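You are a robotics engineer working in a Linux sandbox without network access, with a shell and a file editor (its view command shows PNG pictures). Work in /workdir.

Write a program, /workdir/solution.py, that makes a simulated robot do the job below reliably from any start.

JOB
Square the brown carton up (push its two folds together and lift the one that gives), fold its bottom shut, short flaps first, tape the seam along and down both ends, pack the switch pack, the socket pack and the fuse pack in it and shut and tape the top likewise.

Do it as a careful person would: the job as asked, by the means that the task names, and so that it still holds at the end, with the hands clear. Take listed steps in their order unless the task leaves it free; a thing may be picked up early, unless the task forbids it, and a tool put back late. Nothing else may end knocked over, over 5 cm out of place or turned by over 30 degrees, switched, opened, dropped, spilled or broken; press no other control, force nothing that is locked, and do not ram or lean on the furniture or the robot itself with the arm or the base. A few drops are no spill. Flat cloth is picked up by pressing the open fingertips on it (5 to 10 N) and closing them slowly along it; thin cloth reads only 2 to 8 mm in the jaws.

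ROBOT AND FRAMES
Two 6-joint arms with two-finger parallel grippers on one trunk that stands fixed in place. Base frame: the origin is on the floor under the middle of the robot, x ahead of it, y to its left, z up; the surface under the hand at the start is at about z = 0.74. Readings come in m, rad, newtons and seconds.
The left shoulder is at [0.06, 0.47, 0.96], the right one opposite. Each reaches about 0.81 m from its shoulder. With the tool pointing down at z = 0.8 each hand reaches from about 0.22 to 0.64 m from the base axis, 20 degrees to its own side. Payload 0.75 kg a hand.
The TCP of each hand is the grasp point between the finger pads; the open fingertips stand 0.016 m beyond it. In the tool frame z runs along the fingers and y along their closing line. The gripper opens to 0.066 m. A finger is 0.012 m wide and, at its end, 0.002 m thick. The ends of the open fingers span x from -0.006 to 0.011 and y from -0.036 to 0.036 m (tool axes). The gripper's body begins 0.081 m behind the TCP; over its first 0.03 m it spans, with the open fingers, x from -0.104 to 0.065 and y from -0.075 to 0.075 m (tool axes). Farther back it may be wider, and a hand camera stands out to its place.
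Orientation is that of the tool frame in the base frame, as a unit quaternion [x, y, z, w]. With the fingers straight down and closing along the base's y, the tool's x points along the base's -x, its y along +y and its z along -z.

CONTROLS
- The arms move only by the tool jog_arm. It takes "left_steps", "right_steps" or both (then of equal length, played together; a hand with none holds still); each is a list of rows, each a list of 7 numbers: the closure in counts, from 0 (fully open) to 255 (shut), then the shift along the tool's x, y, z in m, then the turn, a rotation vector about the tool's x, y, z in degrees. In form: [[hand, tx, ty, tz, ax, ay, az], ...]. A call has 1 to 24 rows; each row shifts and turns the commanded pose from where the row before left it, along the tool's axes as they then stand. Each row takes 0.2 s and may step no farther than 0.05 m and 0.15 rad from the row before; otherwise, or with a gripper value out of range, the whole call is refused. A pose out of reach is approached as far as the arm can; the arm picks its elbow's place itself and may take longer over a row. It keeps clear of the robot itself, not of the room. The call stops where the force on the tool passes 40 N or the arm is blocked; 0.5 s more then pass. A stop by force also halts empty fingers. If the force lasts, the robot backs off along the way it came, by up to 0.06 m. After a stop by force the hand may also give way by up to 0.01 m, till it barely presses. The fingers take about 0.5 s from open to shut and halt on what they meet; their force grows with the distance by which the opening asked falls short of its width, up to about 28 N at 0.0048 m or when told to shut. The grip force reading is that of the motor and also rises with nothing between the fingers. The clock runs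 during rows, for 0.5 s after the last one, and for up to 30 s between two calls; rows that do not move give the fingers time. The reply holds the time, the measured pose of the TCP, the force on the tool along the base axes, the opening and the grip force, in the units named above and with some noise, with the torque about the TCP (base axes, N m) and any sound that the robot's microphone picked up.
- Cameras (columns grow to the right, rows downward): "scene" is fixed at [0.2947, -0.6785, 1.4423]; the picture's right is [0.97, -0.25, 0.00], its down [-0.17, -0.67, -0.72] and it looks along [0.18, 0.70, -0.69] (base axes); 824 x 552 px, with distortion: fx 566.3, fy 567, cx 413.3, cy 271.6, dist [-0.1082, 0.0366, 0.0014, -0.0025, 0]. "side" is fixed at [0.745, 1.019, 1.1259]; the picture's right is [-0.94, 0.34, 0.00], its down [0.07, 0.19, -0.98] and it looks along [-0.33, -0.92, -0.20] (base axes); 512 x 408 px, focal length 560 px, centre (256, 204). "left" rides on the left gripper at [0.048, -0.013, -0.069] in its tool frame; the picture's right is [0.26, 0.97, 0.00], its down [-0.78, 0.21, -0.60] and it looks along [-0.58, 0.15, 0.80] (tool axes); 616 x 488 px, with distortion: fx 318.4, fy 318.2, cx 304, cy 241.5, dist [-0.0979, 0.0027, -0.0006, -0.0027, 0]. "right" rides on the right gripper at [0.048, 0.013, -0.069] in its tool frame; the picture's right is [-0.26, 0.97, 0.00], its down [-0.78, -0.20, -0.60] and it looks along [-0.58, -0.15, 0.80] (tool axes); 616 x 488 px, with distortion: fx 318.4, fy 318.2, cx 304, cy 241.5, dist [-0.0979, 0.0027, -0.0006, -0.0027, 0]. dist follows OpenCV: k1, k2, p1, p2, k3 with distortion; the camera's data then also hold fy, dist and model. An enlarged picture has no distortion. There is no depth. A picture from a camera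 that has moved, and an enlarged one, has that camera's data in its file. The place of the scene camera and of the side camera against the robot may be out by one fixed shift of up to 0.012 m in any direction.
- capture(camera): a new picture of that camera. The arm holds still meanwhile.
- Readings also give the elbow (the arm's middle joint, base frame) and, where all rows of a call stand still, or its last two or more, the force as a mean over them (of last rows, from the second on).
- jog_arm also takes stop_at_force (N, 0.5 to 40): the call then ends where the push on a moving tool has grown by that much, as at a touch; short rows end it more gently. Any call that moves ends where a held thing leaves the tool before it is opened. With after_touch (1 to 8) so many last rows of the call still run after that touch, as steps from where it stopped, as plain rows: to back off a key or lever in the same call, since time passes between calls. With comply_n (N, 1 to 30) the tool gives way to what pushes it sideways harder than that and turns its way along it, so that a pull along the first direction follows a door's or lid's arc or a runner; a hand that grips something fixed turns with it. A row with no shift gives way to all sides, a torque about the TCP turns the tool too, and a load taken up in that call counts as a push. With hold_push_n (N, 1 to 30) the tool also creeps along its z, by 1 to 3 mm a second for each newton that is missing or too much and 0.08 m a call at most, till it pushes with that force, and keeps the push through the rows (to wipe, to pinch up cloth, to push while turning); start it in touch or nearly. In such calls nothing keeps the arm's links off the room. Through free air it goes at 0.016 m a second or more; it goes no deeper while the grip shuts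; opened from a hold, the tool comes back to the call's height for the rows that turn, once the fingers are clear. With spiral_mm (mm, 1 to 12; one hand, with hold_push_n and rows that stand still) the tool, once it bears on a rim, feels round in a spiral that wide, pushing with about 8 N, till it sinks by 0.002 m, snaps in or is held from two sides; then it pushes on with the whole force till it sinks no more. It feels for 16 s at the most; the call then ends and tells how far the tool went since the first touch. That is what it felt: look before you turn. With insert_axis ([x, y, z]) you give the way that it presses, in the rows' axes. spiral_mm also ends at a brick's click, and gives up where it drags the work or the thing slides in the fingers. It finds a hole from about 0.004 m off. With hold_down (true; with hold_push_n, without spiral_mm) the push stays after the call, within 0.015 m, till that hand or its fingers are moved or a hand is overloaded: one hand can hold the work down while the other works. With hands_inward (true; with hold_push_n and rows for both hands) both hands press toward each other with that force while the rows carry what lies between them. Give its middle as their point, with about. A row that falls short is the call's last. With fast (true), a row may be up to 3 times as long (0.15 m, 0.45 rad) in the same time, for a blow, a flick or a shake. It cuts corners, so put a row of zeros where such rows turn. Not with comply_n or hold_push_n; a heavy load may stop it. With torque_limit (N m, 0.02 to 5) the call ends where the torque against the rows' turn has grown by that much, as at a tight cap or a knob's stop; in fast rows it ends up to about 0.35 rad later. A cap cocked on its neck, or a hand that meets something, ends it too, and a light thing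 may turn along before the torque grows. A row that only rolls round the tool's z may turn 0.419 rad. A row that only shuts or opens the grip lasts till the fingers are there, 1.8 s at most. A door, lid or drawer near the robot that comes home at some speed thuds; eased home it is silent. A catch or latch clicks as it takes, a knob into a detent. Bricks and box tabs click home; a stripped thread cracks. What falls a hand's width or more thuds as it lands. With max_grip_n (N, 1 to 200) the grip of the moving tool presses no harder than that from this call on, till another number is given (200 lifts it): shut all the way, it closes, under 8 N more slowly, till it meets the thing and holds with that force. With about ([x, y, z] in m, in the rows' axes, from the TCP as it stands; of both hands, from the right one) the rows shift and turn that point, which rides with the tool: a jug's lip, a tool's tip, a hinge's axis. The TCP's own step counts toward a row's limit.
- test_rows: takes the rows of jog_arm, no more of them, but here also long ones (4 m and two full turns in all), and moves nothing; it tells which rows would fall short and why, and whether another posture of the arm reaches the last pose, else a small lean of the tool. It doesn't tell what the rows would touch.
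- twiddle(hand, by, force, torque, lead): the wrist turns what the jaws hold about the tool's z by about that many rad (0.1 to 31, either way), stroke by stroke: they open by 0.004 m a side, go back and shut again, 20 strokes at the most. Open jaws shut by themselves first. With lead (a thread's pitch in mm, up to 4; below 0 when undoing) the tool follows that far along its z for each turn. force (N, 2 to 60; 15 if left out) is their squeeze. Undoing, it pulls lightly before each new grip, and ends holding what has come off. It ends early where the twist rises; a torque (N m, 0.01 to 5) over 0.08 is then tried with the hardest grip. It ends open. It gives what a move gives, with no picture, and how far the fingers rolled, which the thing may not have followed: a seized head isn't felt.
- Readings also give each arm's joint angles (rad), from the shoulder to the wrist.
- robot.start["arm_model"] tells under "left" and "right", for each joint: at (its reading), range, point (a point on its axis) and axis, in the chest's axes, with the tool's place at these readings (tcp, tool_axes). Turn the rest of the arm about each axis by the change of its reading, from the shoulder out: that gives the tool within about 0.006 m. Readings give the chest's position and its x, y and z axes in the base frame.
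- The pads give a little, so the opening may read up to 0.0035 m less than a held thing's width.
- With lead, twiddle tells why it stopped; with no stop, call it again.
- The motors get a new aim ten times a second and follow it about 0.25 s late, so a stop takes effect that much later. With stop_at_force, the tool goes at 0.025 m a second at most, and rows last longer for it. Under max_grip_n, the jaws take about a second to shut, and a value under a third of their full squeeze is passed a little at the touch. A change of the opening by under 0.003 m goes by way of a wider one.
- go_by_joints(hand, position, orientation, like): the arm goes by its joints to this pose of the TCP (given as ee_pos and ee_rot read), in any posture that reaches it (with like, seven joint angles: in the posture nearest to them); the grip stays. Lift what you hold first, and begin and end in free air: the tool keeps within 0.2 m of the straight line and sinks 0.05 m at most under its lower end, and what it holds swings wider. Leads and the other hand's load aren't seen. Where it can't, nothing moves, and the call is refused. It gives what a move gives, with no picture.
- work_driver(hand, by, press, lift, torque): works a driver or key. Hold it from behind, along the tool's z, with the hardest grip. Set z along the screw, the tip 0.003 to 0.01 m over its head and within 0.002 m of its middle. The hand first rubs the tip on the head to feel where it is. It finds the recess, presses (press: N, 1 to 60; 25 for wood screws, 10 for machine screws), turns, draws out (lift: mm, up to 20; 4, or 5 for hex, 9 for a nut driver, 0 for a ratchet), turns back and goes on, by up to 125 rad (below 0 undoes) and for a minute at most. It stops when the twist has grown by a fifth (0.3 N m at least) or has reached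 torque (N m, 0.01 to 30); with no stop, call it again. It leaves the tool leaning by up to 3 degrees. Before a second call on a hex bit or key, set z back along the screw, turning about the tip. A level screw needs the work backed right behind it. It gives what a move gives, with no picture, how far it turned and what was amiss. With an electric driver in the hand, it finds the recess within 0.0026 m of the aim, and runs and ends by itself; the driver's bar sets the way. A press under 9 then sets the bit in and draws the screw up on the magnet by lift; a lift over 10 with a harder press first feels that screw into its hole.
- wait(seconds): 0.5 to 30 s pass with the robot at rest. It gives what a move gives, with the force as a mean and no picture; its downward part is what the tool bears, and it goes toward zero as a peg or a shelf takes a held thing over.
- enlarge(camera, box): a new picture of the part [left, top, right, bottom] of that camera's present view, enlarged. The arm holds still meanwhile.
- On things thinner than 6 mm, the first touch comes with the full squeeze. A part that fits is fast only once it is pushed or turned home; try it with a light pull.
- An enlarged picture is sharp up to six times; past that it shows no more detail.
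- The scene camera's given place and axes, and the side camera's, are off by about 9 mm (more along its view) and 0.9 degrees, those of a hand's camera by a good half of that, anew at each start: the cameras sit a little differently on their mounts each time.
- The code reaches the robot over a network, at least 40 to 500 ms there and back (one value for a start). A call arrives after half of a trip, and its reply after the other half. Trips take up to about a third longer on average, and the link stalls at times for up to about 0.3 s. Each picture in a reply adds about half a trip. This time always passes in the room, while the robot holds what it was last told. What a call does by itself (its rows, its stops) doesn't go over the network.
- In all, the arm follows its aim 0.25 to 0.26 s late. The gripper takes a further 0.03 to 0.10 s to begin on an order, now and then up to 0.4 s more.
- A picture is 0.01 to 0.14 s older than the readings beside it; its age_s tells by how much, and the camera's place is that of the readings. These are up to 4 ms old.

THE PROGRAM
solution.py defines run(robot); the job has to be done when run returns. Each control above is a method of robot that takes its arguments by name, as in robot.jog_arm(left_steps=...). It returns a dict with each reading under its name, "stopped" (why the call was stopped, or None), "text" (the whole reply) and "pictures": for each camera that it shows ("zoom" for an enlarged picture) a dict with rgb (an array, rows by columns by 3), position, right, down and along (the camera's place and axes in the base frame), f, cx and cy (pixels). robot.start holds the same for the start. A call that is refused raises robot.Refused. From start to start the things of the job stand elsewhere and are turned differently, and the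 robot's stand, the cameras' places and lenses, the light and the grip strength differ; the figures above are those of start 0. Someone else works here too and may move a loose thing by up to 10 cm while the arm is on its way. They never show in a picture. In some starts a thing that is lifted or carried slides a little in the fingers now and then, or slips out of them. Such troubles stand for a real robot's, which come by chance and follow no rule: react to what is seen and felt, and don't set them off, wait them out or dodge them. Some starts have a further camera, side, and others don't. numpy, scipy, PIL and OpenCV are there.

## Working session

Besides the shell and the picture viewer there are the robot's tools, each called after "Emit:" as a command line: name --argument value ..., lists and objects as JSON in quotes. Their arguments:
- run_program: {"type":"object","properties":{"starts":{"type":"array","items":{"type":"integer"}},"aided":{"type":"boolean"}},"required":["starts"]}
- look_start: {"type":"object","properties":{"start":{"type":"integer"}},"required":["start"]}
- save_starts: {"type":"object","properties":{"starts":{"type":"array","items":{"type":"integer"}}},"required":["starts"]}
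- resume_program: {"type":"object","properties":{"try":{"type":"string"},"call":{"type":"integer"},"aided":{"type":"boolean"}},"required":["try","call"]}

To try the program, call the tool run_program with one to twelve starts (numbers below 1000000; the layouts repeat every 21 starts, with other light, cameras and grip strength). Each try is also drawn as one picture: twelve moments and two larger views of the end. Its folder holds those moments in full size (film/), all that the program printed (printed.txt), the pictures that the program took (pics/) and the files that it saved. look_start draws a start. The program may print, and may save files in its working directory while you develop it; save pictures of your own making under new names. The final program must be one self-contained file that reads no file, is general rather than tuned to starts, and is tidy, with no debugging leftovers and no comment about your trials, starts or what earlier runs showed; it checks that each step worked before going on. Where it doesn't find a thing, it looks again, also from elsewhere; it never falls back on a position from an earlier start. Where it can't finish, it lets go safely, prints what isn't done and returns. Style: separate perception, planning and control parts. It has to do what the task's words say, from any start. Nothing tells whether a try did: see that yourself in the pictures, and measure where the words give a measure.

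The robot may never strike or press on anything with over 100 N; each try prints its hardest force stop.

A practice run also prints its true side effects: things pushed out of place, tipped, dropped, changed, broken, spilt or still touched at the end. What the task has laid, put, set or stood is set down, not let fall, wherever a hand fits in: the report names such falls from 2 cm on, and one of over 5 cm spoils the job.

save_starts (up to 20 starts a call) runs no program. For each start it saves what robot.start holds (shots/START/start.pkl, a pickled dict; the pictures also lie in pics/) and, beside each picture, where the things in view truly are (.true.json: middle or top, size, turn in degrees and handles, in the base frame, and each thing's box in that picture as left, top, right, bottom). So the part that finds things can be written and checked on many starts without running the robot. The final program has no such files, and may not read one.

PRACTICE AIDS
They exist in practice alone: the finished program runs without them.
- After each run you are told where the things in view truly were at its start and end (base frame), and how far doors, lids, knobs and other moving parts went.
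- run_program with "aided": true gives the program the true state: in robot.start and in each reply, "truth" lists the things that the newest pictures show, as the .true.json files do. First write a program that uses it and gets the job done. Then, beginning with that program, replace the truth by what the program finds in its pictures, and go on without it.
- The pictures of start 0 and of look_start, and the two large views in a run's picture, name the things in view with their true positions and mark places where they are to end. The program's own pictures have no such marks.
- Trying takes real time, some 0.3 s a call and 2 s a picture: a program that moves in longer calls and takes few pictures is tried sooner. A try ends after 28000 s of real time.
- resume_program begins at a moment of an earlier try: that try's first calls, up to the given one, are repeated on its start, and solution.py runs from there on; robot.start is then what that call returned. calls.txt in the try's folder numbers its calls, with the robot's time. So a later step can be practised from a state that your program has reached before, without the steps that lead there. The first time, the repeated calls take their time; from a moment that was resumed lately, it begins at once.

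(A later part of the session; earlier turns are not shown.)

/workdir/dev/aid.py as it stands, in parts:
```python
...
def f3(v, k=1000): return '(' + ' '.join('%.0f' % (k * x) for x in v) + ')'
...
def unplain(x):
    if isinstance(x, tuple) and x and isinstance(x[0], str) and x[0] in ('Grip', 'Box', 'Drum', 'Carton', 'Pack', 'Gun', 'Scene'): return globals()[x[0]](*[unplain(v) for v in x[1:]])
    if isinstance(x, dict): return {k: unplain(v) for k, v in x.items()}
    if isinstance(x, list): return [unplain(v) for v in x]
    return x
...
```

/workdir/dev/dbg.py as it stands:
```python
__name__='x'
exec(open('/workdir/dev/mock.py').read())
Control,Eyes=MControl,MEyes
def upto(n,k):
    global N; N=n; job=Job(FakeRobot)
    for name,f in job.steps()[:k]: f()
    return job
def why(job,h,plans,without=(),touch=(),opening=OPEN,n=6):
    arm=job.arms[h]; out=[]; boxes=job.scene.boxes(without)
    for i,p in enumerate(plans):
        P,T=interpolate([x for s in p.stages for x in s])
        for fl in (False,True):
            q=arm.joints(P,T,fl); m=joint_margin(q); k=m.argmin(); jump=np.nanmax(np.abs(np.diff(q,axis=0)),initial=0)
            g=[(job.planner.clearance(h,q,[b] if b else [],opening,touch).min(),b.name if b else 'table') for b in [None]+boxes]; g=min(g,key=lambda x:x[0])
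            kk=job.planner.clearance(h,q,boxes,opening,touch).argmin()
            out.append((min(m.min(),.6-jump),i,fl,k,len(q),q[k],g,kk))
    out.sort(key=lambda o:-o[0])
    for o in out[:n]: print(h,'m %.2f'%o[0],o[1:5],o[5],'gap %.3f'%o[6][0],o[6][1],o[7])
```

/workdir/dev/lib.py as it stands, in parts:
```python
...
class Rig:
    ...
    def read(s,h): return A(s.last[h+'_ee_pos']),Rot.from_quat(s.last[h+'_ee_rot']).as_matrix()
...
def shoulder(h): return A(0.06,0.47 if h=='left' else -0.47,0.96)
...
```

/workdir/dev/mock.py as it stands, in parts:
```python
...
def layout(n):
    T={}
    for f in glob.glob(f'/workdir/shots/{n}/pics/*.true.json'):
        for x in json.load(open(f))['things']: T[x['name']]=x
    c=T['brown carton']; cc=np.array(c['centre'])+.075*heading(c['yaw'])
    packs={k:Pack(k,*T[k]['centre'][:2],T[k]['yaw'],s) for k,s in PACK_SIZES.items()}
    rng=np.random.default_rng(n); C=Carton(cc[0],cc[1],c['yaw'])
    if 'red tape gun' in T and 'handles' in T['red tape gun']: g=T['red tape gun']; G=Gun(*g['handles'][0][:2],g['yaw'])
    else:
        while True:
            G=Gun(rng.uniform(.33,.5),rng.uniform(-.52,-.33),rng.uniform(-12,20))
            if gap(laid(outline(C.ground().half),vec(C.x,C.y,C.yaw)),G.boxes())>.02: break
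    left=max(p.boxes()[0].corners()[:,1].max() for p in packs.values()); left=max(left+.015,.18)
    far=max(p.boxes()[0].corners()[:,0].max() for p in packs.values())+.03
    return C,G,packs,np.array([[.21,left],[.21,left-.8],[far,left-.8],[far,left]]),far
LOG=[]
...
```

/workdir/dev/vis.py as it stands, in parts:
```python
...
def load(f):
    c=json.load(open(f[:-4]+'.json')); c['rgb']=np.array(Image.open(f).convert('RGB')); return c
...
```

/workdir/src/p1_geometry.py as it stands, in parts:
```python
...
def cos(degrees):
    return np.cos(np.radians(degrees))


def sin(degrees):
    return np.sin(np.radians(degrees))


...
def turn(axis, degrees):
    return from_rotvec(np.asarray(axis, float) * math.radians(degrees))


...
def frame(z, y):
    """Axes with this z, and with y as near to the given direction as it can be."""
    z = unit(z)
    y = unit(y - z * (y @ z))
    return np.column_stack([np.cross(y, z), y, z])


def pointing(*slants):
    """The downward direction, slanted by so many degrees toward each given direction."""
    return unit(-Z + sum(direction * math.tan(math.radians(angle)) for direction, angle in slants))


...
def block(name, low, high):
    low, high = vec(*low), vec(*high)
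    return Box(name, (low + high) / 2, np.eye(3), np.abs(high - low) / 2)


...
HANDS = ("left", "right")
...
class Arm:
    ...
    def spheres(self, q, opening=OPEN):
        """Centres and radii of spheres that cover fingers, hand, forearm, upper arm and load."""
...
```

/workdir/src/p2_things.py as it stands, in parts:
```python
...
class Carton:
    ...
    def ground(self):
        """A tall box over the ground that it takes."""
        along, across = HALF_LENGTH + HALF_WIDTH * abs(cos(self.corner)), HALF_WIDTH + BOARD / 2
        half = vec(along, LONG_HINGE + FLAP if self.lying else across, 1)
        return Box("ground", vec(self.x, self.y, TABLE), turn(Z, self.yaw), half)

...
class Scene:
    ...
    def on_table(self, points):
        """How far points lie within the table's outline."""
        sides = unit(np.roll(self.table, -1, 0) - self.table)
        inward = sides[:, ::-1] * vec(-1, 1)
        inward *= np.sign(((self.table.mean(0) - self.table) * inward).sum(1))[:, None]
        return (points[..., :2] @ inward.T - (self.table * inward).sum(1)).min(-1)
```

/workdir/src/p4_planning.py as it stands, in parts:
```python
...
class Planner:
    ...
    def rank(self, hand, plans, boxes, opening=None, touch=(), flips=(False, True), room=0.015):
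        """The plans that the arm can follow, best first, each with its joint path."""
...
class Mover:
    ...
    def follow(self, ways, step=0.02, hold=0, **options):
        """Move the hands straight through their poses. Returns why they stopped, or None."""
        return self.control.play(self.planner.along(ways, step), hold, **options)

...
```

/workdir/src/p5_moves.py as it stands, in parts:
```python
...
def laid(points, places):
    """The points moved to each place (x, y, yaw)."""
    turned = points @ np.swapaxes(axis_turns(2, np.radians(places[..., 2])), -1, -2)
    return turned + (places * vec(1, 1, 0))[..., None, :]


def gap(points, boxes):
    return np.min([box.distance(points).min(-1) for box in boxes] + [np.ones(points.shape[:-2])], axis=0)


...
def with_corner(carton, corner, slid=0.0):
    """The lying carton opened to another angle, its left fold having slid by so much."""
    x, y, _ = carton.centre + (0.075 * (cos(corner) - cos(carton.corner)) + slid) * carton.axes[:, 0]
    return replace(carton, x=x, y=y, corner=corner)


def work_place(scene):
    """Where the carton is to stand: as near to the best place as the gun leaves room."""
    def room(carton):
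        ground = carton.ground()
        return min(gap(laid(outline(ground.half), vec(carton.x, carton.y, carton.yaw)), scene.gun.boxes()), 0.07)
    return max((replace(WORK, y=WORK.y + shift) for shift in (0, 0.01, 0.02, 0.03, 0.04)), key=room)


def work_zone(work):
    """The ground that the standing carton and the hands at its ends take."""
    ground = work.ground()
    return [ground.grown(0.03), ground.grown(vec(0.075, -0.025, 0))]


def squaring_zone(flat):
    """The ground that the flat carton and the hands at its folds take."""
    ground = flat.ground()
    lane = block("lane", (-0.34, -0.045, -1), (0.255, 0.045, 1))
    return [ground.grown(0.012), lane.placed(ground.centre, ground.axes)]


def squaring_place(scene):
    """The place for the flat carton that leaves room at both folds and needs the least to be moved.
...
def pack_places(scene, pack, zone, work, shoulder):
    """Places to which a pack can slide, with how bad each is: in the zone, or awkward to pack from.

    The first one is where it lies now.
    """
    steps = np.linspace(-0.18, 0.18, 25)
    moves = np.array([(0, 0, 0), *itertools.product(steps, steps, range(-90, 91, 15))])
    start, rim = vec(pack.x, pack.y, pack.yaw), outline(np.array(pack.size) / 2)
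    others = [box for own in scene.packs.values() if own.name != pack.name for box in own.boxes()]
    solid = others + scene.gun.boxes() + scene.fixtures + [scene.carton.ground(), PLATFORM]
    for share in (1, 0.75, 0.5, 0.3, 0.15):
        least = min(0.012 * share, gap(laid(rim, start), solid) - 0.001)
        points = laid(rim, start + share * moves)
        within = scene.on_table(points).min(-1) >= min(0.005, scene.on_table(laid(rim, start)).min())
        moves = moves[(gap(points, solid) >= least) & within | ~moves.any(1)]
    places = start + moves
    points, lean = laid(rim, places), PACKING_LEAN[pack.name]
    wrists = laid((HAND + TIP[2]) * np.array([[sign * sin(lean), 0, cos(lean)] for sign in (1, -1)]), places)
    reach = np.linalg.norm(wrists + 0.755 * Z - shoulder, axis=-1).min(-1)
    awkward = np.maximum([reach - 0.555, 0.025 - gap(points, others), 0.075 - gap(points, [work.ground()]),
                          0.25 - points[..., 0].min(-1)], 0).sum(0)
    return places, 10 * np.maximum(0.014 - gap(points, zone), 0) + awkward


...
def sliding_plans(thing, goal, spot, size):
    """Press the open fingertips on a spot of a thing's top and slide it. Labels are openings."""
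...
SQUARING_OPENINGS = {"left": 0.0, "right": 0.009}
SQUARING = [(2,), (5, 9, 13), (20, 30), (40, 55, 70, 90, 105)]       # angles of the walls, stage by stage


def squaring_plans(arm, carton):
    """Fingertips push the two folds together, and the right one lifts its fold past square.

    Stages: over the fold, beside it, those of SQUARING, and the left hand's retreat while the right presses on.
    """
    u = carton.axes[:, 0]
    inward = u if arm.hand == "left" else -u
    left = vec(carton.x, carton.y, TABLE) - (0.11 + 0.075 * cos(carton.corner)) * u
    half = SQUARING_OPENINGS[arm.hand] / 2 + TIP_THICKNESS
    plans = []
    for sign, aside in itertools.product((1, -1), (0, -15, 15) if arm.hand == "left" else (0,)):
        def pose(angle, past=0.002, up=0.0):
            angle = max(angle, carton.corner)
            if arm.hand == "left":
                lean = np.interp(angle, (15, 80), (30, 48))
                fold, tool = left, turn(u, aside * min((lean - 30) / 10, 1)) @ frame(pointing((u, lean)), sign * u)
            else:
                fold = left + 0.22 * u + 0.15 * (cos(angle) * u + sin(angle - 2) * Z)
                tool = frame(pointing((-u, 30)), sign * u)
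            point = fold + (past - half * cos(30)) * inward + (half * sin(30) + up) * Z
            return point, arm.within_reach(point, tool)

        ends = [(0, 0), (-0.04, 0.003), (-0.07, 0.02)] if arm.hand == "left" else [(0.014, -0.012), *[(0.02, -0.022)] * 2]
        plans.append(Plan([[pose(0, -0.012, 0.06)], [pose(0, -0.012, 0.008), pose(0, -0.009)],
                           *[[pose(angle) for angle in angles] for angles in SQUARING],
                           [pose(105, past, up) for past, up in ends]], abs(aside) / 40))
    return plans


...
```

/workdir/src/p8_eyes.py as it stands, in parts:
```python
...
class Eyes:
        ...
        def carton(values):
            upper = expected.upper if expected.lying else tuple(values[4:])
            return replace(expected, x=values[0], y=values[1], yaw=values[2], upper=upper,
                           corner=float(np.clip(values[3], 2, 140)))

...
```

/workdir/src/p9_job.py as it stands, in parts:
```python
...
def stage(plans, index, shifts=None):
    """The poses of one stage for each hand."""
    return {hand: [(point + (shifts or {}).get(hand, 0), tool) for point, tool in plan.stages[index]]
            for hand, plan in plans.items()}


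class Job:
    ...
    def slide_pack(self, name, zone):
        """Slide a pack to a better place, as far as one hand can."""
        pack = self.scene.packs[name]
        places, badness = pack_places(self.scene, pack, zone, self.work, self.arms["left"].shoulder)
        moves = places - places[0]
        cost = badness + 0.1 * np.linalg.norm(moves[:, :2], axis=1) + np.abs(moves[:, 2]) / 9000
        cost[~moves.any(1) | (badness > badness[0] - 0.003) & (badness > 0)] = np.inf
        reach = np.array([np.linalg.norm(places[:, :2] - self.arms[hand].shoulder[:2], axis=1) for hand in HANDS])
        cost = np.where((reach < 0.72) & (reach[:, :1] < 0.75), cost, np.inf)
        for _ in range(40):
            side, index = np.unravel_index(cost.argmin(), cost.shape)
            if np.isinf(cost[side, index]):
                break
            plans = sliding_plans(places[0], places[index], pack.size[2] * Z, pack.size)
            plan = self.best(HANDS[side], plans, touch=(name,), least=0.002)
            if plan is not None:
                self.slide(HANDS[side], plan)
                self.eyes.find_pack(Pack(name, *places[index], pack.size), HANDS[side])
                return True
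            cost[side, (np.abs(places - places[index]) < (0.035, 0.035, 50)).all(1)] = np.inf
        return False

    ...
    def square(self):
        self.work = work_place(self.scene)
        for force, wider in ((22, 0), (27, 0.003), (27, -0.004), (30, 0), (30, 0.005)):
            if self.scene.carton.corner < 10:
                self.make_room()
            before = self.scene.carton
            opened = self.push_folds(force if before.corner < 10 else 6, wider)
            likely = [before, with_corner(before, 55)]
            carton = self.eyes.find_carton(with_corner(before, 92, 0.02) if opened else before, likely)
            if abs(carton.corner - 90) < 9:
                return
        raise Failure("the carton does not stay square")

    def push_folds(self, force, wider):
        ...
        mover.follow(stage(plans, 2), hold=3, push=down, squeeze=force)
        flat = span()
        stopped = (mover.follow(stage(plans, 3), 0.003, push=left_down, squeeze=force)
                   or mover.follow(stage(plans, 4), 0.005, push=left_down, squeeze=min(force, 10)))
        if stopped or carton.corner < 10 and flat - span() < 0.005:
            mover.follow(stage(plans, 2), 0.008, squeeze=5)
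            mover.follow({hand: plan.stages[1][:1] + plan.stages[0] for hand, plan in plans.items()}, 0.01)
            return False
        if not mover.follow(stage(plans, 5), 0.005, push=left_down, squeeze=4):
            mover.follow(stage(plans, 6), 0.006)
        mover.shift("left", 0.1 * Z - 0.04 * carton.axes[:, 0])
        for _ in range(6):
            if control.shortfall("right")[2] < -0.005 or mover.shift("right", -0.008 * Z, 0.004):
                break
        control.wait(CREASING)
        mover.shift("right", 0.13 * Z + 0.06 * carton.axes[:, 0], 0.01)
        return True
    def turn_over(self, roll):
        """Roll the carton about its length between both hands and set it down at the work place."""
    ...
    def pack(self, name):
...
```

```bash
cd /workdir; grep "slide:" runs/060_start4/log.txt | head -40; cat > /tmp/a.py <<'E'
exec(open('/workdir/dev/off.py').read())
for r in ('060_start4','060_start19'):
    st=pickle.load(open(f'/workdir/runs/{r}/state1.pkl','rb')); S=unplain(st['scene'])
    print(S.carton,S.gun,*S.packs.values(),sep='\n'); print(S.table)
    g=squaring_place(S); print(g, work_place(S))
E
OMP_NUM_THREADS=1 python3 /tmp/a.py
```

```text
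45 t131 jog_ slide:1844<slide_pack L7(311 188 773) F(-1 3 17) w66 | (426 -113 745) y-73 h-0 u-0 c2 (0 -0 0 0)
46 t134 jog_ slide:1845<slide_pack L10(383 239 774) F(-7 2 11) w66 | (426 -113 745) y-73 h-0 u-0 c2 (0 -0 0 0)
47 t134 jog_ slide:1846<slide_pack L1(383 239 774) F(-9 2 10) w66 | (426 -113 745) y-73 h-0 u-0 c2 (0 -0 0 0)
53 t145 jog_ slide:1844<slide_pack L7(381 233 773) F(0 1 14) w66 | (426 -113 745) y-73 h-0 u-0 c2 (0 -0 0 0)
54 t148 jog_ slide:1845<slide_pack L7(328 246 774) F(8 -3 5) w65 | (426 -113 745) y-73 h-0 u-0 c2 (0 -0 0 0)
55 t148 jog_ slide:1846<slide_pack L1(328 246 774) F(7 -3 3) w65 | (426 -113 745) y-73 h-0 u-0 c2 (0 -0 0 0)
60 t158 jog_ slide:1844<slide_pack L7(325 244 773) F(0 1 15) w66 | (426 -113 745) y-73 h-0 u-0 c2 (0 -0 0 0)
61 t160 jog_ slide:1845<slide_pack L3(352 239 774) F(-10 4 8) w66 | (426 -113 745) y-73 h-0 u-0 c2 (0 -0 0 0)
62 t160 jog_ slide:1846<slide_pack L1(353 239 774) F(-8 3 9) w66 | (426 -113 745) y-73 h-0 u-0 c2 (0 -0 0 0)
68 t172 jog_ slide:1844<slide_pack L7(355 240 773) F(-2 2 20) w66 | (426 -113 745) y-73 h-0 u-0 c2 (0 -0 0 0)
69 t174 jog_ slide:1845<slide_pack L5(320 237 774) F(8 -3 6) w66 | (426 -113 745) y-73 h-0 u-0 c2 (0 -0 0 0)
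70 t174 jog_ slide:1846<slide_pack L1(320 237 774) F(8 -2 6) w66 | (426 -113 745) y-73 h-0 u-0 c2 (0 -0 0 0)
76 t186 jog_ slide:1844<slide_pack L7(320 235 773) F(-2 3 22) w66 | (426 -113 745) y-73 h-0 u-0 c2 (0 -0 0 0)
77 t188 jog_ slide:1845<slide_pack L3(332 239 773) F(-9 2 14) w66 | (426 -113 745) y-73 h-0 u-0 c2 (0 -0 0 0)
78 t188 jog_ slide:1846<slide_pack L1(332 239 773) F(-8 1 13) w66 | (426 -113 745) y-73 h-0 u-0 c2 (0 -0 0 0)
84 t201 jog_ slide:1844<slide_pack L7(333 238 773) F(-3 4 22) w65 | (426 -113 745) y-73 h-0 u-0 c2 (0 -0 0 0)
85 t202 jog_ slide:1845<slide_pack L3(311 234 774) F(8 -4 4) w65 | (426 -113 745) y-73 h-0 u-0 c2 (0 -0 0 0)
86 t203 jog_ slide:1846<slide_pack L1(310 234 774) F(8 -3 5) w65 | (426 -113 745) y-73 h-0 u-0 c2 (0 -0 0 0)
91 t214 jog_ slide:1844<slide_pack L7(305 235 773) F(-6 5 20) w65 | (426 -113 745) y-73 h-0 u-0 c2 (0 -0 0 0)
92 t215 jog_ slide:1845<slide_pack L2(306 242 774) F(5 -8 4) w66 | (426 -113 745) y-73 h-0 u-0 c2 (0 -0 0 0)
93 t216 jog_ slide:1846<slide_pack L1(306 242 774) F(3 -8 3) w66 | (426 -113 745) y-73 h-0 u-0 c2 (0 -0 0 0)
Carton(x=np.float64(0.42650988940762247), y=np.float64(-0.11396910951299453), yaw=np.float64(-73.15782772682267), lying=True, corner=2.0, upper=(0.0, 0.0, 0.0, 0.0), lower=(0.0, 0.0, 0.0, 0.0))
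Gun(x=np.float64(0.46094991483064457), y=np.float64(-0.4095651634738435), yaw=np.float64(4.27373325030998))
Pack(name='switch pack', x=np.float64(0.31119384235196235), y=np.float64(0.18783124287930875), yaw=np.float64(130.02815973749384), size=(0.115, 0.056, 0.034), foot=0.74)
Pack(name='socket pack', x=np.float64(0.4850203440994608), y=np.float64(0.17855802623293665), yaw=np.float64(89.65890968683004), size=(0.115, 0.056, 0.038), foot=0.74)
Pack(name='fuse pack', x=np.float64(0.5966048205167332), y=np.float64(0.16698436522650684), yaw=np.float64(28.281945082050974), size=(0.085, 0.05, 0.034), foot=0.74)
[[ 0.856 -0.328]
 [ 0.836  0.268]
 [ 0.832  0.272]
 [ 0.824  0.28 ]
 [ 0.788  0.284]
 [ 0.596  0.292]
 [ 0.268  0.284]
 [ 0.248  0.28 ]
 [ 0.24   0.272]
 [ 0.236  0.268]
 [ 0.224  0.   ]
 [ 0.224 -0.004]
 [ 0.236 -0.476]
 [ 0.248 -0.488]
 [ 0.8   -0.488]
 [ 0.836 -0.484]
 [ 0.844 -0.48 ]
 [ 0.848 -0.476]
 [ 0.856 -0.468]]
Carton(x=np.float64(0.42650988940762247), y=np.float64(-0.11396910951299453), yaw=np.float64(-73.15782772682267), lying=True, corner=2.0, upper=(0.0, 0.0, 0.0, 0.0), lower=(0.0, 0.0, 0.0, 0.0)) Carton(x=0.38, y=-0.09, yaw=-42, lying=False, corner=90, upper=(0.0, 0.0, 0.0, 0.0), lower=(0.0, 0.0, 0.0, 0.0))
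Carton(x=np.float64(0.36538677497824135), y=np.float64(-0.16101051020298773), yaw=np.float64(-87.09629370136417), lying=True, corner=2.0, upper=(0.0, 0.0, 0.0, 0.0), lower=(0.0, 0.0, 0.0, 0.0))
Gun(x=np.float64(0.48659248007668593), y=np.float64(-0.4228925185962169), yaw=np.float64(0.8029440420149977))
Pack(name='switch pack', x=np.float64(0.4504709956132339), y=np.float64(0.16201643976542157), yaw=np.float64(4.8309988636555765), size=(0.115, 0.056, 0.034), foot=0.74)
Pack(name='socket pack', x=np.float64(0.6089616073729219), y=np.float64(0.13504982623446926), yaw=np.float64(118.21453062066011), size=(0.115, 0.056, 0.038), foot=0.74)
Pack(name='fuse pack', x=np.float64(0.6279196505415736), y=np.float64(-0.09330797782643109), yaw=np.float64(71.88722622305102), size=(0.085, 0.05, 0.034), foot=0.74)
[[ 0.856  0.22 ]
 [ 0.852  0.224]
 [ 0.844  0.232]
 [ 0.568  0.244]
 [ 0.528  0.244]
 [ 0.244  0.236]
 [ 0.232  0.224]
 [ 0.228  0.208]
 [ 0.228  0.192]
 [ 0.232 -0.512]
 [ 0.236 -0.524]
 [ 0.24  -0.528]
 [ 0.248 -0.536]
 [ 0.78  -0.536]
 [ 0.844 -0.528]
 [ 0.856 -0.516]]
Carton(x=np.float64(0.36538677497824135), y=np.float64(-0.16101051020298773), yaw=np.float64(-87.09629370136417), lying=True, corner=2.0, upper=(0.0, 0.0, 0.0, 0.0), lower=(0.0, 0.0, 0.0, 0.0)) Carton(x=0.38, y=-0.09, yaw=-42, lying=False, corner=90, upper=(0.0, 0.0, 0.0, 0.0), lower=(0.0, 0.0, 0.0, 0.0))
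```

```bash
cd /workdir; sed -n 1,302p src/p1_geometry.py
```

```text
"""Square up a flat carton, fold and tape its bottom, pack three packs, fold and tape its top.

Parts: geometry, models of the robot and the things, control, planning, perception, the job.
Lengths are in metres; angles in degrees, except joint angles, which are in radians.
"""
import itertools
import math
from dataclasses import dataclass, field, replace

import cv2
import numpy as np
from scipy import ndimage
from scipy.optimize import least_squares
from scipy.spatial.transform import Rotation


class Failure(Exception):
    """A step could not be done."""


class Slip(Failure):
    """A thing has left the hand that carried it."""


# ======================================================================================
# Geometry
# ======================================================================================

X, Y, Z = np.eye(3)


def vec(*values):
    return np.array(values, float)


def unit(v):
    v = np.asarray(v, float)
    return v / np.linalg.norm(v, axis=-1, keepdims=True)


def cos(degrees):
    return np.cos(np.radians(degrees))


def sin(degrees):
    return np.sin(np.radians(degrees))


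def wrap(degrees, period=360):
    return (degrees + period / 2) % period - period / 2


def heading(degrees):
    return vec(cos(degrees), sin(degrees), 0)


def from_rotvec(v):
    return Rotation.from_rotvec(v).as_matrix()


def to_rotvec(matrix):
    return Rotation.from_matrix(matrix).as_rotvec()


def turn(axis, degrees):
    return from_rotvec(np.asarray(axis, float) * math.radians(degrees))


def axis_turns(axis, radians):
    """Rotation matrices about the coordinate axis of that index, one for each angle."""
    radians = np.asarray(radians, float)
    i, j = (axis + 1) % 3, (axis + 2) % 3
    out = np.zeros(radians.shape + (3, 3))
    out[..., axis, axis] = 1
    out[..., i, i] = out[..., j, j] = np.cos(radians)
    out[..., j, i] = np.sin(radians)
    out[..., i, j] = -np.sin(radians)
    return out


def frame(z, y):
    """Axes with this z, and with y as near to the given direction as it can be."""
    z = unit(z)
    y = unit(y - z * (y @ z))
    return np.column_stack([np.cross(y, z), y, z])


def pointing(*slants):
    """The downward direction, slanted by so many degrees toward each given direction."""
    return unit(-Z + sum(direction * math.tan(math.radians(angle)) for direction, angle in slants))


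def interpolate(poses, step=0.02, angle=0.1):
    """Positions and rotations along straight moves through the poses, the first one included."""
    points, rotations = [poses[0][0][None]], [poses[0][1][None]]
    for (p0, r0), (p1, r1) in zip(poses, poses[1:]):
        twist = to_rotvec(r0.T @ r1)
        count = max(1, math.ceil(max(np.linalg.norm(p1 - p0) / step, np.linalg.norm(twist) / angle) - 1e-6))
        share = np.arange(1, count + 1)[:, None] / count
        points.append(p0 + (p1 - p0) * share)
        rotations.append(r0 @ from_rotvec(twist * share))
    return np.concatenate(points), np.concatenate(rotations)


CUBE = np.array(list(itertools.product((-1.0, 1.0), repeat=3)))


@dataclass
class Box:
    name: str
    centre: np.ndarray
    axes: np.ndarray
    half: np.ndarray

    def corners(self):
        return self.centre + (CUBE * self.half) @ self.axes.T

    def edges(self, spacing):
        """Points on the edges, as shares of the half sizes, and the edges' directions there."""
        points, directions = [], []
        for axis, direction in enumerate(np.eye(3)):
            count = int(2 * self.half[axis] / spacing)
            for corner in CUBE[CUBE[:, axis] < 0]:
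                points += [corner + (2 * k + 1) / count * direction for k in range(count)]
            directions += [direction] * 4 * count
        return np.array(points), np.array(directions)

    def core(self):
        """Half sizes of a box that lies just inside."""
        return self.half - 0.0004

    def hides(self, points, eye):
        start = (points - self.centre) @ self.axes
        way = (eye - self.centre) @ self.axes - start + 1e-9
        near, far = (-self.core() - start) / way, (self.core() - start) / way
        enter, leave = np.minimum(near, far).max(-1), np.maximum(near, far).min(-1)
        return (enter < leave) & (leave > 0) & (enter < 1)

    def distance(self, points):
        """Signed distance of points from the surface."""
        over = np.abs((points - self.centre) @ self.axes) - self.half
        return np.linalg.norm(np.maximum(over, 0), axis=-1) + np.minimum(over.max(-1), 0)

    def placed(self, origin, axes):
        return type(self)(self.name, origin + axes @ self.centre, axes @ self.axes, self.half)

    def grown(self, margin):
        return replace(self, half=self.half + margin)


class Drum(Box):
    """The cylinder about z that fills a box."""

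    def corners(self):
        return self.centre + (self.edges(self.half[0] / 3)[0] * self.half) @ self.axes.T

    def edges(self, spacing):
        angles = np.linspace(0, 360, int(2 * math.pi * self.half[0] / spacing), endpoint=False)
        rim = np.column_stack([cos(angles), sin(angles), 0 * angles])
        return np.vstack([rim - Z, rim + Z]), np.tile(np.cross(Z, rim), (2, 1))

    def core(self):
        return self.half * vec(0.78, 0.78, 1) - 0.0004

    def distance(self, points):
        local = (points - self.centre) @ self.axes
        over = np.stack([np.hypot(local[..., 0], local[..., 1]), np.abs(local[..., 2])], -1) - self.half[1:]
        return np.linalg.norm(np.maximum(over, 0), axis=-1) + np.minimum(over.max(-1), 0)


def block(name, low, high):
    low, high = vec(*low), vec(*high)
    return Box(name, (low + high) / 2, np.eye(3), np.abs(high - low) / 2)


# ======================================================================================
# Model of the robot
# ======================================================================================

HANDS = ("left", "right")
OPEN = 0.066
TIP = vec(0.002, 0, 0.016)                       # middle of the fingertips, from the TCP
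TIP_WIDTH, TIP_THICKNESS = 0.012, 0.002
UPPER_ARM, FOREARM, HAND = math.hypot(0.3, 0.06), 0.3, 0.2
ELBOW_BEND = math.atan2(0.06, 0.3)
JOINT_RANGE = np.array([[-3.054, 3.054], [-1.815, 1.2217], [0.035, 3.107],
                        [-3.054, 3.054], [-1.8326, 2.199], [-3.054, 3.054]])
PLATFORM = block("platform", (-0.4, -0.75, 0.6), (0.172, 0.75, 0.832))

# Spheres (x, y, z, radius) in the tool's frame; a finger's y counts from its pad.
FINGER_SPHERES = np.array([[0.002, 0.002, 0.010, 0.007], [0.002, 0.003, -0.003, 0.009],
                           [0.000, 0.005, -0.020, 0.013], [0.000, 0.006, -0.040, 0.018],
                           [0.000, 0.006, -0.064, 0.024]])
BODY_SPHERES = np.array([[0, -0.052, -0.098, 0.022], [0, 0.052, -0.098, 0.022],
                         [0, -0.018, -0.102, 0.027], [0, 0.018, -0.102, 0.027],
                         [0, 0, -0.135, 0.038], [0, 0, -0.17, 0.036], [0, 0, -0.205, 0.04],
                         [-0.048, 0, -0.135, 0.02], [-0.084, 0, -0.129, 0.03],
                         [0.053, 0.014, -0.082, 0.016], [0.036, 0.01, -0.105, 0.014]])
FINGERS = 2 * len(FINGER_SPHERES)                # the first spheres of an arm are its fingers


def other(hand):
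    return HANDS[1 - HANDS.index(hand)]


class Arm:
    """Kinematics of one arm. Joint angles are as read; offsets and seat make poses true."""

    def __init__(self, hand):
        self.hand = hand
        self.mirror = -1 if hand == "left" else 1
        self.shoulder = vec(0.06, -0.47 * self.mirror, 0.96)
        self.offsets = np.zeros(6)
        self.seat = (np.zeros(3), np.eye(3))     # shift and turn of the whole arm on the trunk
        self.camera = None                       # (position, axes) in the tool's frame
        self.load = (0.0, np.zeros(3))           # mass held, and its centre in the tool's frame
        self.held = np.zeros((0, 4))             # spheres of what is held, in the tool's frame

    def chain(self, q):
        """Elbow, wrist and the frames after joints 1, 3, 4 and 6."""
        base = axis_turns(2, self.mirror * q[..., 0])
        elbow = self.shoulder + UPPER_ARM * (base @ axis_turns(1, q[..., 1] + ELBOW_BEND))[..., 2]
        fore = base @ axis_turns(1, q[..., 1] + q[..., 2])
        rolled = fore @ axis_turns(2, self.mirror * q[..., 3])
        tool = rolled @ axis_turns(1, q[..., 4]) @ axis_turns(2, self.mirror * q[..., 5])
        return elbow, elbow + FOREARM * fore[..., 2], base, fore, rolled, tool

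    def read_pose(self, q):
        """The TCP's pose as the robot reckons it."""
        _, wrist, *_, tool = self.chain(q)
        return wrist + HAND * tool[..., 2], tool

    def seated(self, points):
        return self.shoulder + self.seat[0] + (points - self.shoulder) @ self.seat[1].T

    def pose(self, q, at=TIP):
        """The true pose of the fingertips, or of another point of the tool."""
        point, tool = self.read_pose(q + self.offsets)
        return self.seated(point + tool @ at), self.seat[1] @ tool

    def read_joints(self, point, tool, flipped):
        """Inverse of read_pose; NaN where the pose is out of reach."""
        reach = point - HAND * tool[..., 2] - self.shoulder
        azimuth = np.arctan2(reach[..., 1], reach[..., 0])
        cosine = ((reach ** 2).sum(-1) - UPPER_ARM ** 2 - FOREARM ** 2) / (2 * UPPER_ARM * FOREARM)
        bend = np.arccos(np.where(np.abs(cosine) < 1, cosine, np.nan))
        lift = (np.arctan2(np.hypot(reach[..., 0], reach[..., 1]), reach[..., 2])
                - np.arctan2(FOREARM * np.sin(bend), UPPER_ARM + FOREARM * cosine))
        rest = np.swapaxes(axis_turns(2, azimuth) @ axis_turns(1, lift + bend), -1, -2) @ tool
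        sign = np.where(flipped, -1, 1)
        return np.stack([self.mirror * azimuth, lift - ELBOW_BEND, bend + ELBOW_BEND,
                         self.mirror * np.arctan2(sign * rest[..., 1, 2], sign * rest[..., 0, 2]),
                         sign * np.arccos(np.clip(rest[..., 2, 2], -1, 1)),
                         self.mirror * np.arctan2(sign * rest[..., 2, 1], -sign * rest[..., 2, 0])], -1)

    def joints(self, point, tool, flipped):
        """Inverse of pose."""
        point, tool = self.shoulder + (point - self.shoulder - self.seat[0]) @ self.seat[1], self.seat[1].T @ tool
        return wrap(self.read_joints(point - tool @ TIP, tool, flipped) - self.offsets, 2 * math.pi)

    def torques(self, q, push):
        """Torques on each joint: that of gravity, and that which a push of the fingertips brings."""
        elbow, wrist, base, fore, rolled, tool = self.chain(q)
        axes = [self.mirror * Z, base[:, 1], base[:, 1], self.mirror * fore[:, 2], rolled[:, 1],
                self.mirror * tool[:, 2]]
        pivots = [self.shoulder, self.shoulder, elbow, wrist, wrist, wrist]
        masses = [(1, 0.8, self.shoulder + 0.68 * (elbow - self.shoulder)),
                  (2, 0.32, elbow + 0.35 * (wrist - elbow)), (3, 0.41, elbow + 0.85 * (wrist - elbow)),
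                  (4, 0.12, wrist + 0.04 * tool[:, 2]), (5, 0.6, wrist + tool @ vec(-0.01, 0, 0.1)),
                  (5, self.load[0], wrist + tool @ (HAND * Z + self.load[1]))]
        moments = [sum(mass * (centre - pivot) for link, mass, centre in masses if link >= j)
                   for j, pivot in enumerate(pivots)]
        levers = wrist + tool @ (HAND * Z + TIP) - np.array(pivots)
        return (np.array([9.81 * np.cross(Z, np.array(moments)), np.cross(push, levers)]) * np.array(axes)).sum(-1)

    def spheres(self, q, opening=OPEN):
        """Centres and radii of spheres that cover fingers, hand, forearm, upper arm and load."""
        elbow, wrist, *_, tool = self.chain(q + self.offsets)
        finger = FINGER_SPHERES + vec(0, opening / 2, 0, 0)
        local = np.vstack([finger, finger * vec(1, -1, 1, 1), BODY_SPHERES * vec(1, self.mirror, 1, 1), self.held])
        hand = (wrist + HAND * tool[..., 2])[..., None, :] + local[:, :3] @ np.swapaxes(tool, -1, -2)
        share = np.linspace(0, 0.84, 6)[:, None]
        fore = elbow[..., None, :] + (wrist - elbow)[..., None, :] * share
        upper = elbow[..., None, :] + (self.shoulder - elbow)[..., None, :] * share[1:5]
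        radii = np.r_[local[:, 3], 0.06, 0.04, 0.035, 0.05, 0.05, 0.035, [0.04] * 4]
        return self.seated(np.concatenate([hand, fore, upper], -2)), radii

    def within_reach(self, point, tool, reach=0.578):
        """The tool, leant about its fingertips toward the shoulder as far as reach demands."""
        home = self.shoulder + self.seat[0] - point
        for _ in range(90):
            if np.linalg.norm(home + (HAND + TIP[2]) * tool[:, 2]) <= reach:
                break
            tool = turn(unit(np.cross(-tool[:, 2], home)), 0.6) @ tool
        return tool


def joint_margin(q):
    """How far each posture is from joint limits and from the wrist's and elbow's dead points."""
    margin = np.minimum(q - JOINT_RANGE[:, 0], JOINT_RANGE[:, 1] - q).min(-1)
    margin = np.minimum(margin, np.minimum(np.abs(q[..., 4]) - 0.1, q[..., 2] - 0.5))
    return np.nan_to_num(margin, nan=-1.0)
```

```bash
cd /workdir; python3 - <<'E'
import re
p='src/p5_moves.py'; s=open(p).read()
s=s.replace('''SQUARING = [(2,), (5, 9, 13), (20, 30), (40, 55, 70, 90, 105)]       # angles of the walls, stage by stage
''','''SQUARING = [(2,), (5, 9, 13), (20, 30), (40, 55, 70, 90, 105)]       # angles of the walls, stage by stage
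SQUARING_SLIDE = 0.05                            # the left fold comes in by this much, away from the packs
''')
s=s.replace('''            angle = max(angle, carton.corner)
            if arm.hand == "left":
                lean = np.interp(angle, (15, 80), (30, 48))
                fold, tool = left, turn(u, aside * min((lean - 30) / 10, 1)) @ frame(pointing((u, lean)), sign * u)
            else:
                fold = left + 0.22 * u + 0.15 * (cos(angle) * u + sin(angle - 2) * Z)
''','''            angle = max(angle, carton.corner)
            fold = left + (carton.corner < 10) * np.interp(angle, (30, 70), (0, 1)) * (SQUARING_SLIDE * u + 0.002 * Z)
            if arm.hand == "left":
                lean = np.interp(angle, (30, 80), (30, 48))
                tool = turn(u, aside * min((lean - 30) / 10, 1)) @ frame(pointing((u, lean)), sign * u)
            else:
                fold = fold + 0.22 * u + 0.15 * (cos(angle) * u + sin(angle - 2) * Z)
''')
open(p,'w').write(s)
p='src/p9_job.py'; s=open(p).read()
s=s.replace("if not mover.follow(stage(plans, 5), 0.005, push=left_down, squeeze=4):","if not mover.follow(stage(plans, 5), 0.005, squeeze=4):")
s=s.replace("with_corner(before, 92, 0.02) if opened else before, likely)","with_corner(before, 92, SQUARING_SLIDE * (before.corner < 10)) if opened else before,\n                                           likely)")
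open(p,'w').write(s)
E
cat > /tmp/a.py <<'E'
exec(open('/workdir/dev/dbg.py').read())
for n in (4,19,11):
    job=upto(n,1); c=job.scene.carton; job.control.opening.update(SQUARING_OPENINGS)
    for h in HANDS:
        R=job.planner.rank(h,squaring_plans(job.arms[h],c),[],touch=('table',))
        for p in R[:3]:
            C,r=job.arms[h].spheres(p.path,job.control.opening[h]); r=np.broadcast_to(r,C.shape[:2]).ravel(); C=C.reshape(-1,3)
            for top in (.781,):
                dz=np.maximum(C[:,2]-top,0); k=dz<r; rr=np.sqrt(r[k]**2-dz[k]**2); L=(C[k]-c.centre)@c.ground().axes
                print(n,h,'%.2f room %.3f'%(p.score,p.room),f3([(L[:,0]-rr).min(),(L[:,0]+rr).max(),(L[:,1]-rr).min(),(L[:,1]+rr).max()]))
E
OMP_NUM_THREADS=1 python3 /tmp/a.py
```

```text
4 left 2.77 room 0.019 (-336 -130 -20 24)
4 left 2.69 room 0.019 (-336 -130 -24 20)
4 left 2.45 room 0.017 (-339 -130 -15 37)
4 right 2.92 room 0.054 (175 254 -19 15)
4 right 2.83 room 0.054 (175 254 -15 19)
19 left 2.91 room 0.019 (-336 -130 -20 24)
19 left 2.88 room 0.019 (-336 -130 -24 20)
19 left 2.54 room 0.017 (-339 -130 -15 37)
19 right 2.93 room 0.054 (175 254 -19 15)
19 right 2.85 room 0.054 (175 254 -15 19)
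11 left 2.79 room 0.019 (-336 -130 -24 20)
11 left 2.76 room 0.019 (-336 -130 -20 24)
11 left 2.51 room 0.018 (-338 -130 -33 19)
11 right 2.91 room 0.054 (175 254 -19 15)
11 right 2.83 room 0.054 (175 254 -15 19)
```

```bash
cd /workdir; python3 - <<'E'
p='src/p5_moves.py'; s=open(p).read()
s=s.replace("[(0, 0), (-0.04, 0.003), (-0.07, 0.02)] if","[(0, 0), (-0.025, 0.008), (-0.055, 0.035)] if")
s=s.replace('lane = block("lane", (-0.34, -0.045, -1), (0.255, 0.045, 1))','lane = block("lane", (-0.305, -0.035, -1), (0.26, 0.035, 1))')
old=s[s.index("    for share in (1, 0.75, 0.5, 0.3, 0.15):"):s.index("    places = start + moves")]
new='''    for share in (1, 0.75, 0.5, 0.3, 0.15):
        points = laid(rim, start + share * moves)
        free = gap(points, solid) >= min(0.012 * share, gap(laid(rim, start), solid) - 0.001)
        within = scene.on_table(points).min(-1) >= (0.008 if share == 1 else -0.02)
        moves = moves[free & within | ~moves.any(1)]
'''
s=s.replace(old,new)
open(p,'w').write(s)
p='src/p9_job.py'; s=open(p).read()
old=s[s.index("        cost[~moves.any(1) |"):s.index("        reach = np.array([np.linalg.norm(places")]
s=s.replace(old,"        cost[~moves.any(1) | (badness > 0.7 * badness[0])] = np.inf\n")
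open(p,'w').write(s)
p='dev/mock.py'; s=open(p).read()
s=s.replace("left=max(left+.015,.18)","left=max(left+.04,.235)").replace("np.array([[.21,left],[.21,left-.8],[far,left-.8],[far,left]])","np.array([[.228,left],[.228,left-.775],[.85,left-.775],[.85,left]])")
open(p,'w').write(s)
E
OMP_NUM_THREADS=1 python3 /tmp/a.py | head -3; (OMP_NUM_THREADS=1 python3 dev/mock.py 0 1 2 3 4 5 6 7 8 9 > /tmp/m1.txt 2>&1 &  OMP_NUM_THREADS=1 python3 dev/mock.py 10 11 12 13 14 15 16 17 18 19 > /tmp/m2.txt 2>&1; wait); grep -h "==\|slide\|FAIL\|^ok\|Error" /tmp/m1.txt /tmp/m2.txt | cut -c1-110
```

```text
4 left 2.77 room 0.019 (-306 -130 -20 24)
4 left 2.69 room 0.019 (-306 -130 -24 20)
4 left 2.45 room 0.017 (-307 -130 -15 37)
== layout 0
    slide left [0.319 0.161 0.774] -> [0.319 0.206 0.774] op 0.066
    slide left [ 0.557 -0.043  0.779] -> [0.572 0.137 0.779] op 0.066
    slide right [ 0.281 -0.081  0.748] -> [ 0.351 -0.111  0.748] op 0.066
ok 26s calls 330 pics 46 robot 828s
== layout 1
    slide left [0.352 0.118 0.774] -> [0.352 0.178 0.774] op 0.066
    slide right [ 0.321 -0.158  0.748] -> [ 0.351 -0.145  0.748] op 0.066
    slide left [0.589 0.018 0.777] -> [0.484 0.093 0.777] op 0.066
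ok 26s calls 335 pics 47 robot 853s
== layout 2
    slide right [ 0.461 -0.192  0.748] -> [ 0.379 -0.179  0.748] op 0.066
ok 23s calls 318 pics 44 robot 806s
== layout 3
    slide left [0.394 0.199 0.774] -> [0.304 0.214 0.774] op 0.066
    slide right [ 0.446 -0.051  0.75 ] -> [ 0.426 -0.011  0.75 ] op 0.066
FAILED pack the fuse pack the fuse pack is not in the carton ['<module>', '<lambda>', 'pack']
== layout 4
    slide left [0.312 0.188 0.774] -> [0.342 0.233 0.774] op 0.066
ok 28s calls 320 pics 43 robot 817s
== layout 5
    slide left [0.316 0.207 0.774] -> [0.286 0.207 0.774] op 0.066
    slide left [0.605 0.085 0.777] -> [0.515 0.13  0.777] op 0.059
ok 37s calls 329 pics 45 robot 832s
== layout 6
    slide left [0.512 0.232 0.778] -> [0.512 0.292 0.778] op 0.066
    slide left [0.36  0.249 0.774] -> [0.345 0.249 0.774] op 0.066
ok 30s calls 323 pics 45 robot 815s
== layout 7
    slide right [ 0.379 -0.098  0.748] -> [ 0.359 -0.068  0.748] op 0.066
    slide left [0.667 0.234 0.777] -> [0.577 0.264 0.777] op 0.066
ok 35s calls 325 pics 46 robot 826s
== layout 8
    slide left [0.325 0.151 0.774] -> [0.28  0.166 0.774] op 0.066
    slide right [ 0.392 -0.08   0.748] -> [ 0.362 -0.07   0.748] op 0.066
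ok 31s calls 326 pics 45 robot 821s
== layout 9
    slide left [0.35  0.055 0.774] -> [0.425 0.16  0.774] op 0.066
    slide right [ 0.611 -0.133  0.777] -> [ 0.581 -0.013  0.777] op 0.059
    slide left [ 0.581 -0.013  0.777] -> [0.611 0.167 0.777] op 0.032
    slide right [ 0.413 -0.186  0.748] -> [ 0.363 -0.156  0.748] op 0.066
ok 32s calls 342 pics 47 robot 870s
== layout 10
    slide left [0.312 0.076 0.774] -> [0.297 0.166 0.774] op 0.066
    slide left [0.423 0.083 0.778] -> [0.438 0.143 0.778] op 0.066
ok 27s calls 322 pics 44 robot 808s
== layout 11
    slide left [0.656 0.091 0.779] -> [0.581 0.106 0.779] op 0.066
ok 22s calls 314 pics 43 robot 800s
== layout 12
    slide left [0.257 0.225 0.774] -> [0.302 0.225 0.774] op 0.066
ok 26s calls 317 pics 44 robot 800s
== layout 13
    slide left [0.381 0.132 0.774] -> [0.426 0.177 0.774] op 0.066
    slide right [ 0.595 -0.111  0.777] -> [0.55  0.009 0.777] op 0.066
    slide right [ 0.325 -0.128  0.748] -> [ 0.357 -0.057  0.748] op 0.066
    slide left [0.55  0.009 0.777] -> [0.49  0.069 0.777] op 0.032
    slide left [0.49  0.069 0.776] -> [0.475 0.069 0.776] op 0.066
    slide left [0.475 0.069 0.776] -> [0.475 0.084 0.776] op 0.066
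ok 36s calls 352 pics 52 robot 881s
== layout 14
    slide left [0.364 0.114 0.774] -> [0.304 0.174 0.774] op 0.066
    slide left [0.304 0.174 0.774] -> [0.304 0.174 0.774] op 0.066
    slide left [0.654 0.108 0.777] -> [0.549 0.168 0.777] op 0.066
ok 31s calls 333 pics 47 robot 836s
== layout 15
    slide left [0.343 0.049 0.774] -> [0.313 0.139 0.774] op 0.066
    slide right [ 0.375 -0.186  0.748] -> [ 0.375 -0.166  0.748] op 0.066
    slide left [0.6   0.036 0.781] -> [0.57  0.081 0.781] op 0.066
ok 35s calls 331 pics 47 robot 839s
== layout 16
    slide left [0.392 0.076 0.778] -> [0.452 0.121 0.778] op 0.066
    slide left [0.241 0.068 0.774] -> [0.346 0.173 0.774] op 0.066
    slide right [ 0.602 -0.17   0.777] -> [0.542 0.01  0.777] op 0.066
    slide right [ 0.31  -0.168  0.748] -> [ 0.36  -0.158  0.748] op 0.066
    slide left [0.542 0.01  0.777] -> [0.497 0.07  0.777] op 0.032
ok 36s calls 344 pics 49 robot 873s
== layout 17
    slide left [0.311 0.213 0.774] -> [0.386 0.273 0.774] op 0.066
    slide left [ 0.364 -0.042  0.75 ] -> [0.354 0.028 0.75 ] op 0.066
    slide left [0.559 0.078 0.776] -> [0.499 0.108 0.776] op 0.066
ok 36s calls 329 pics 47 robot 826s
== layout 18
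    slide right [ 0.411 -0.055  0.748] -> [ 0.371 -0.065  0.748] op 0.066
ok 24s calls 314 pics 44 robot 803s
== layout 19
    slide right [ 0.63  -0.096  0.779] -> [0.525 0.069 0.779] op 0.066
    slide right [ 0.365 -0.124  0.748] -> [ 0.345 -0.124  0.748] op 0.066
ok 28s calls 325 pics 45 robot 830s
```

```bash
cd /workdir; cat > /tmp/a.py <<'E'
exec(open('/workdir/dev/dbg.py').read())
job=upto(3,1); S=job.scene
print(S.carton,S.gun,*S.packs.values(),sep='\n'); g=squaring_place(S); print(g)
job.work=work_place(S)
zone=squaring_zone(g)+work_zone(job.work)
def show(zone):
    pl,b=pack_places(S,S.packs['fuse pack'],zone,job.work,job.arms['left'].shoulder)
    print(len(pl),b[0],b.min(),pl[b.argmin()],[np.linalg.norm(pl[0,:2]-job.arms[h].shoulder[:2]) for h in HANDS])
    return pl,b
show(zone)
job.square(); print(S.carton); show(work_zone(job.work))
job.turn_over(-90); pl,b=show([])
for h in HANDS:
    k=b.argmin(); pack=S.packs['fuse pack']; why(job,h,sliding_plans(pl[0],pl[k],pack.size[2]*Z,pack.size),touch=('fuse pack',),n=3)
E
OMP_NUM_THREADS=1 python3 /tmp/a.py
```

```text
Carton(x=np.float64(0.4527325848780173), y=np.float64(-0.09007662554463533), yaw=-81.0, lying=True, corner=2.0, upper=(0.0, 0.0, 0.0, 0.0), lower=(0.0, 0.0, 0.0, 0.0))
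Gun(x=0.336, y=-0.391, yaw=-2.0)
Pack(name='switch pack', x=0.394, y=0.199, yaw=-23.0, size=(0.115, 0.056, 0.034), foot=0.74)
Pack(name='socket pack', x=0.609, y=0.167, yaw=-26.0, size=(0.115, 0.056, 0.038), foot=0.74)
Pack(name='fuse pack', x=0.633, y=-0.07, yaw=108.0, size=(0.085, 0.05, 0.034), foot=0.74)
Carton(x=np.float64(0.4327325848780173), y=np.float64(-0.05007662554463535), yaw=np.float64(-81.0), lying=True, corner=2.0, upper=(0.0, 0.0, 0.0, 0.0), lower=(0.0, 0.0, 0.0, 0.0))
365 0.19970959457716675 0.09308384330931505 [  0.618   0.08  153.   ] [np.float64(0.7873557010652809), np.float64(0.6988054092521035)]
Carton(x=np.float64(0.4284194091184532), y=np.float64(-0.022844305559627864), yaw=np.float64(-81.0), lying=True, corner=92.0, upper=(0.0, 0.0, 0.0, 0.0), lower=(0.0, 0.0, 0.0, 0.0))
973 0.19970959457716675 0.07653731495879124 [  0.603   0.08  153.   ] [np.float64(0.7873557010652809), np.float64(0.6988054092521035)]
3070 0.19970959457716675 0.0 [  0.453   0.095 138.   ] [np.float64(0.7873557010652809), np.float64(0.6988054092521035)]
left m -1.00 (2, True, np.int64(0), 20) [0.755   nan   nan   nan   nan   nan] gap 0.033 table 14
left m -1.00 (3, False, np.int64(0), 20) [0.796   nan   nan   nan   nan   nan] gap 0.186 platform 0
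left m -1.00 (3, True, np.int64(0), 20) [0.796   nan   nan   nan   nan   nan] gap 0.186 platform 0
right m 0.19 (65, False, np.int64(3), 20) [ 0.541  0.99   1.127  0.923  0.285 -1.098] gap -0.047 carton upper flap 1 7
right m 0.19 (65, True, np.int64(3), 20) [ 0.541  0.99   1.127 -2.218 -0.285  2.044] gap -0.047 carton upper flap 1 7
right m 0.14 (24, False, np.int64(3), 20) [0.56  1.079 0.815 0.256 0.67  2.71 ] gap -0.050 carton upper flap 1 6
```

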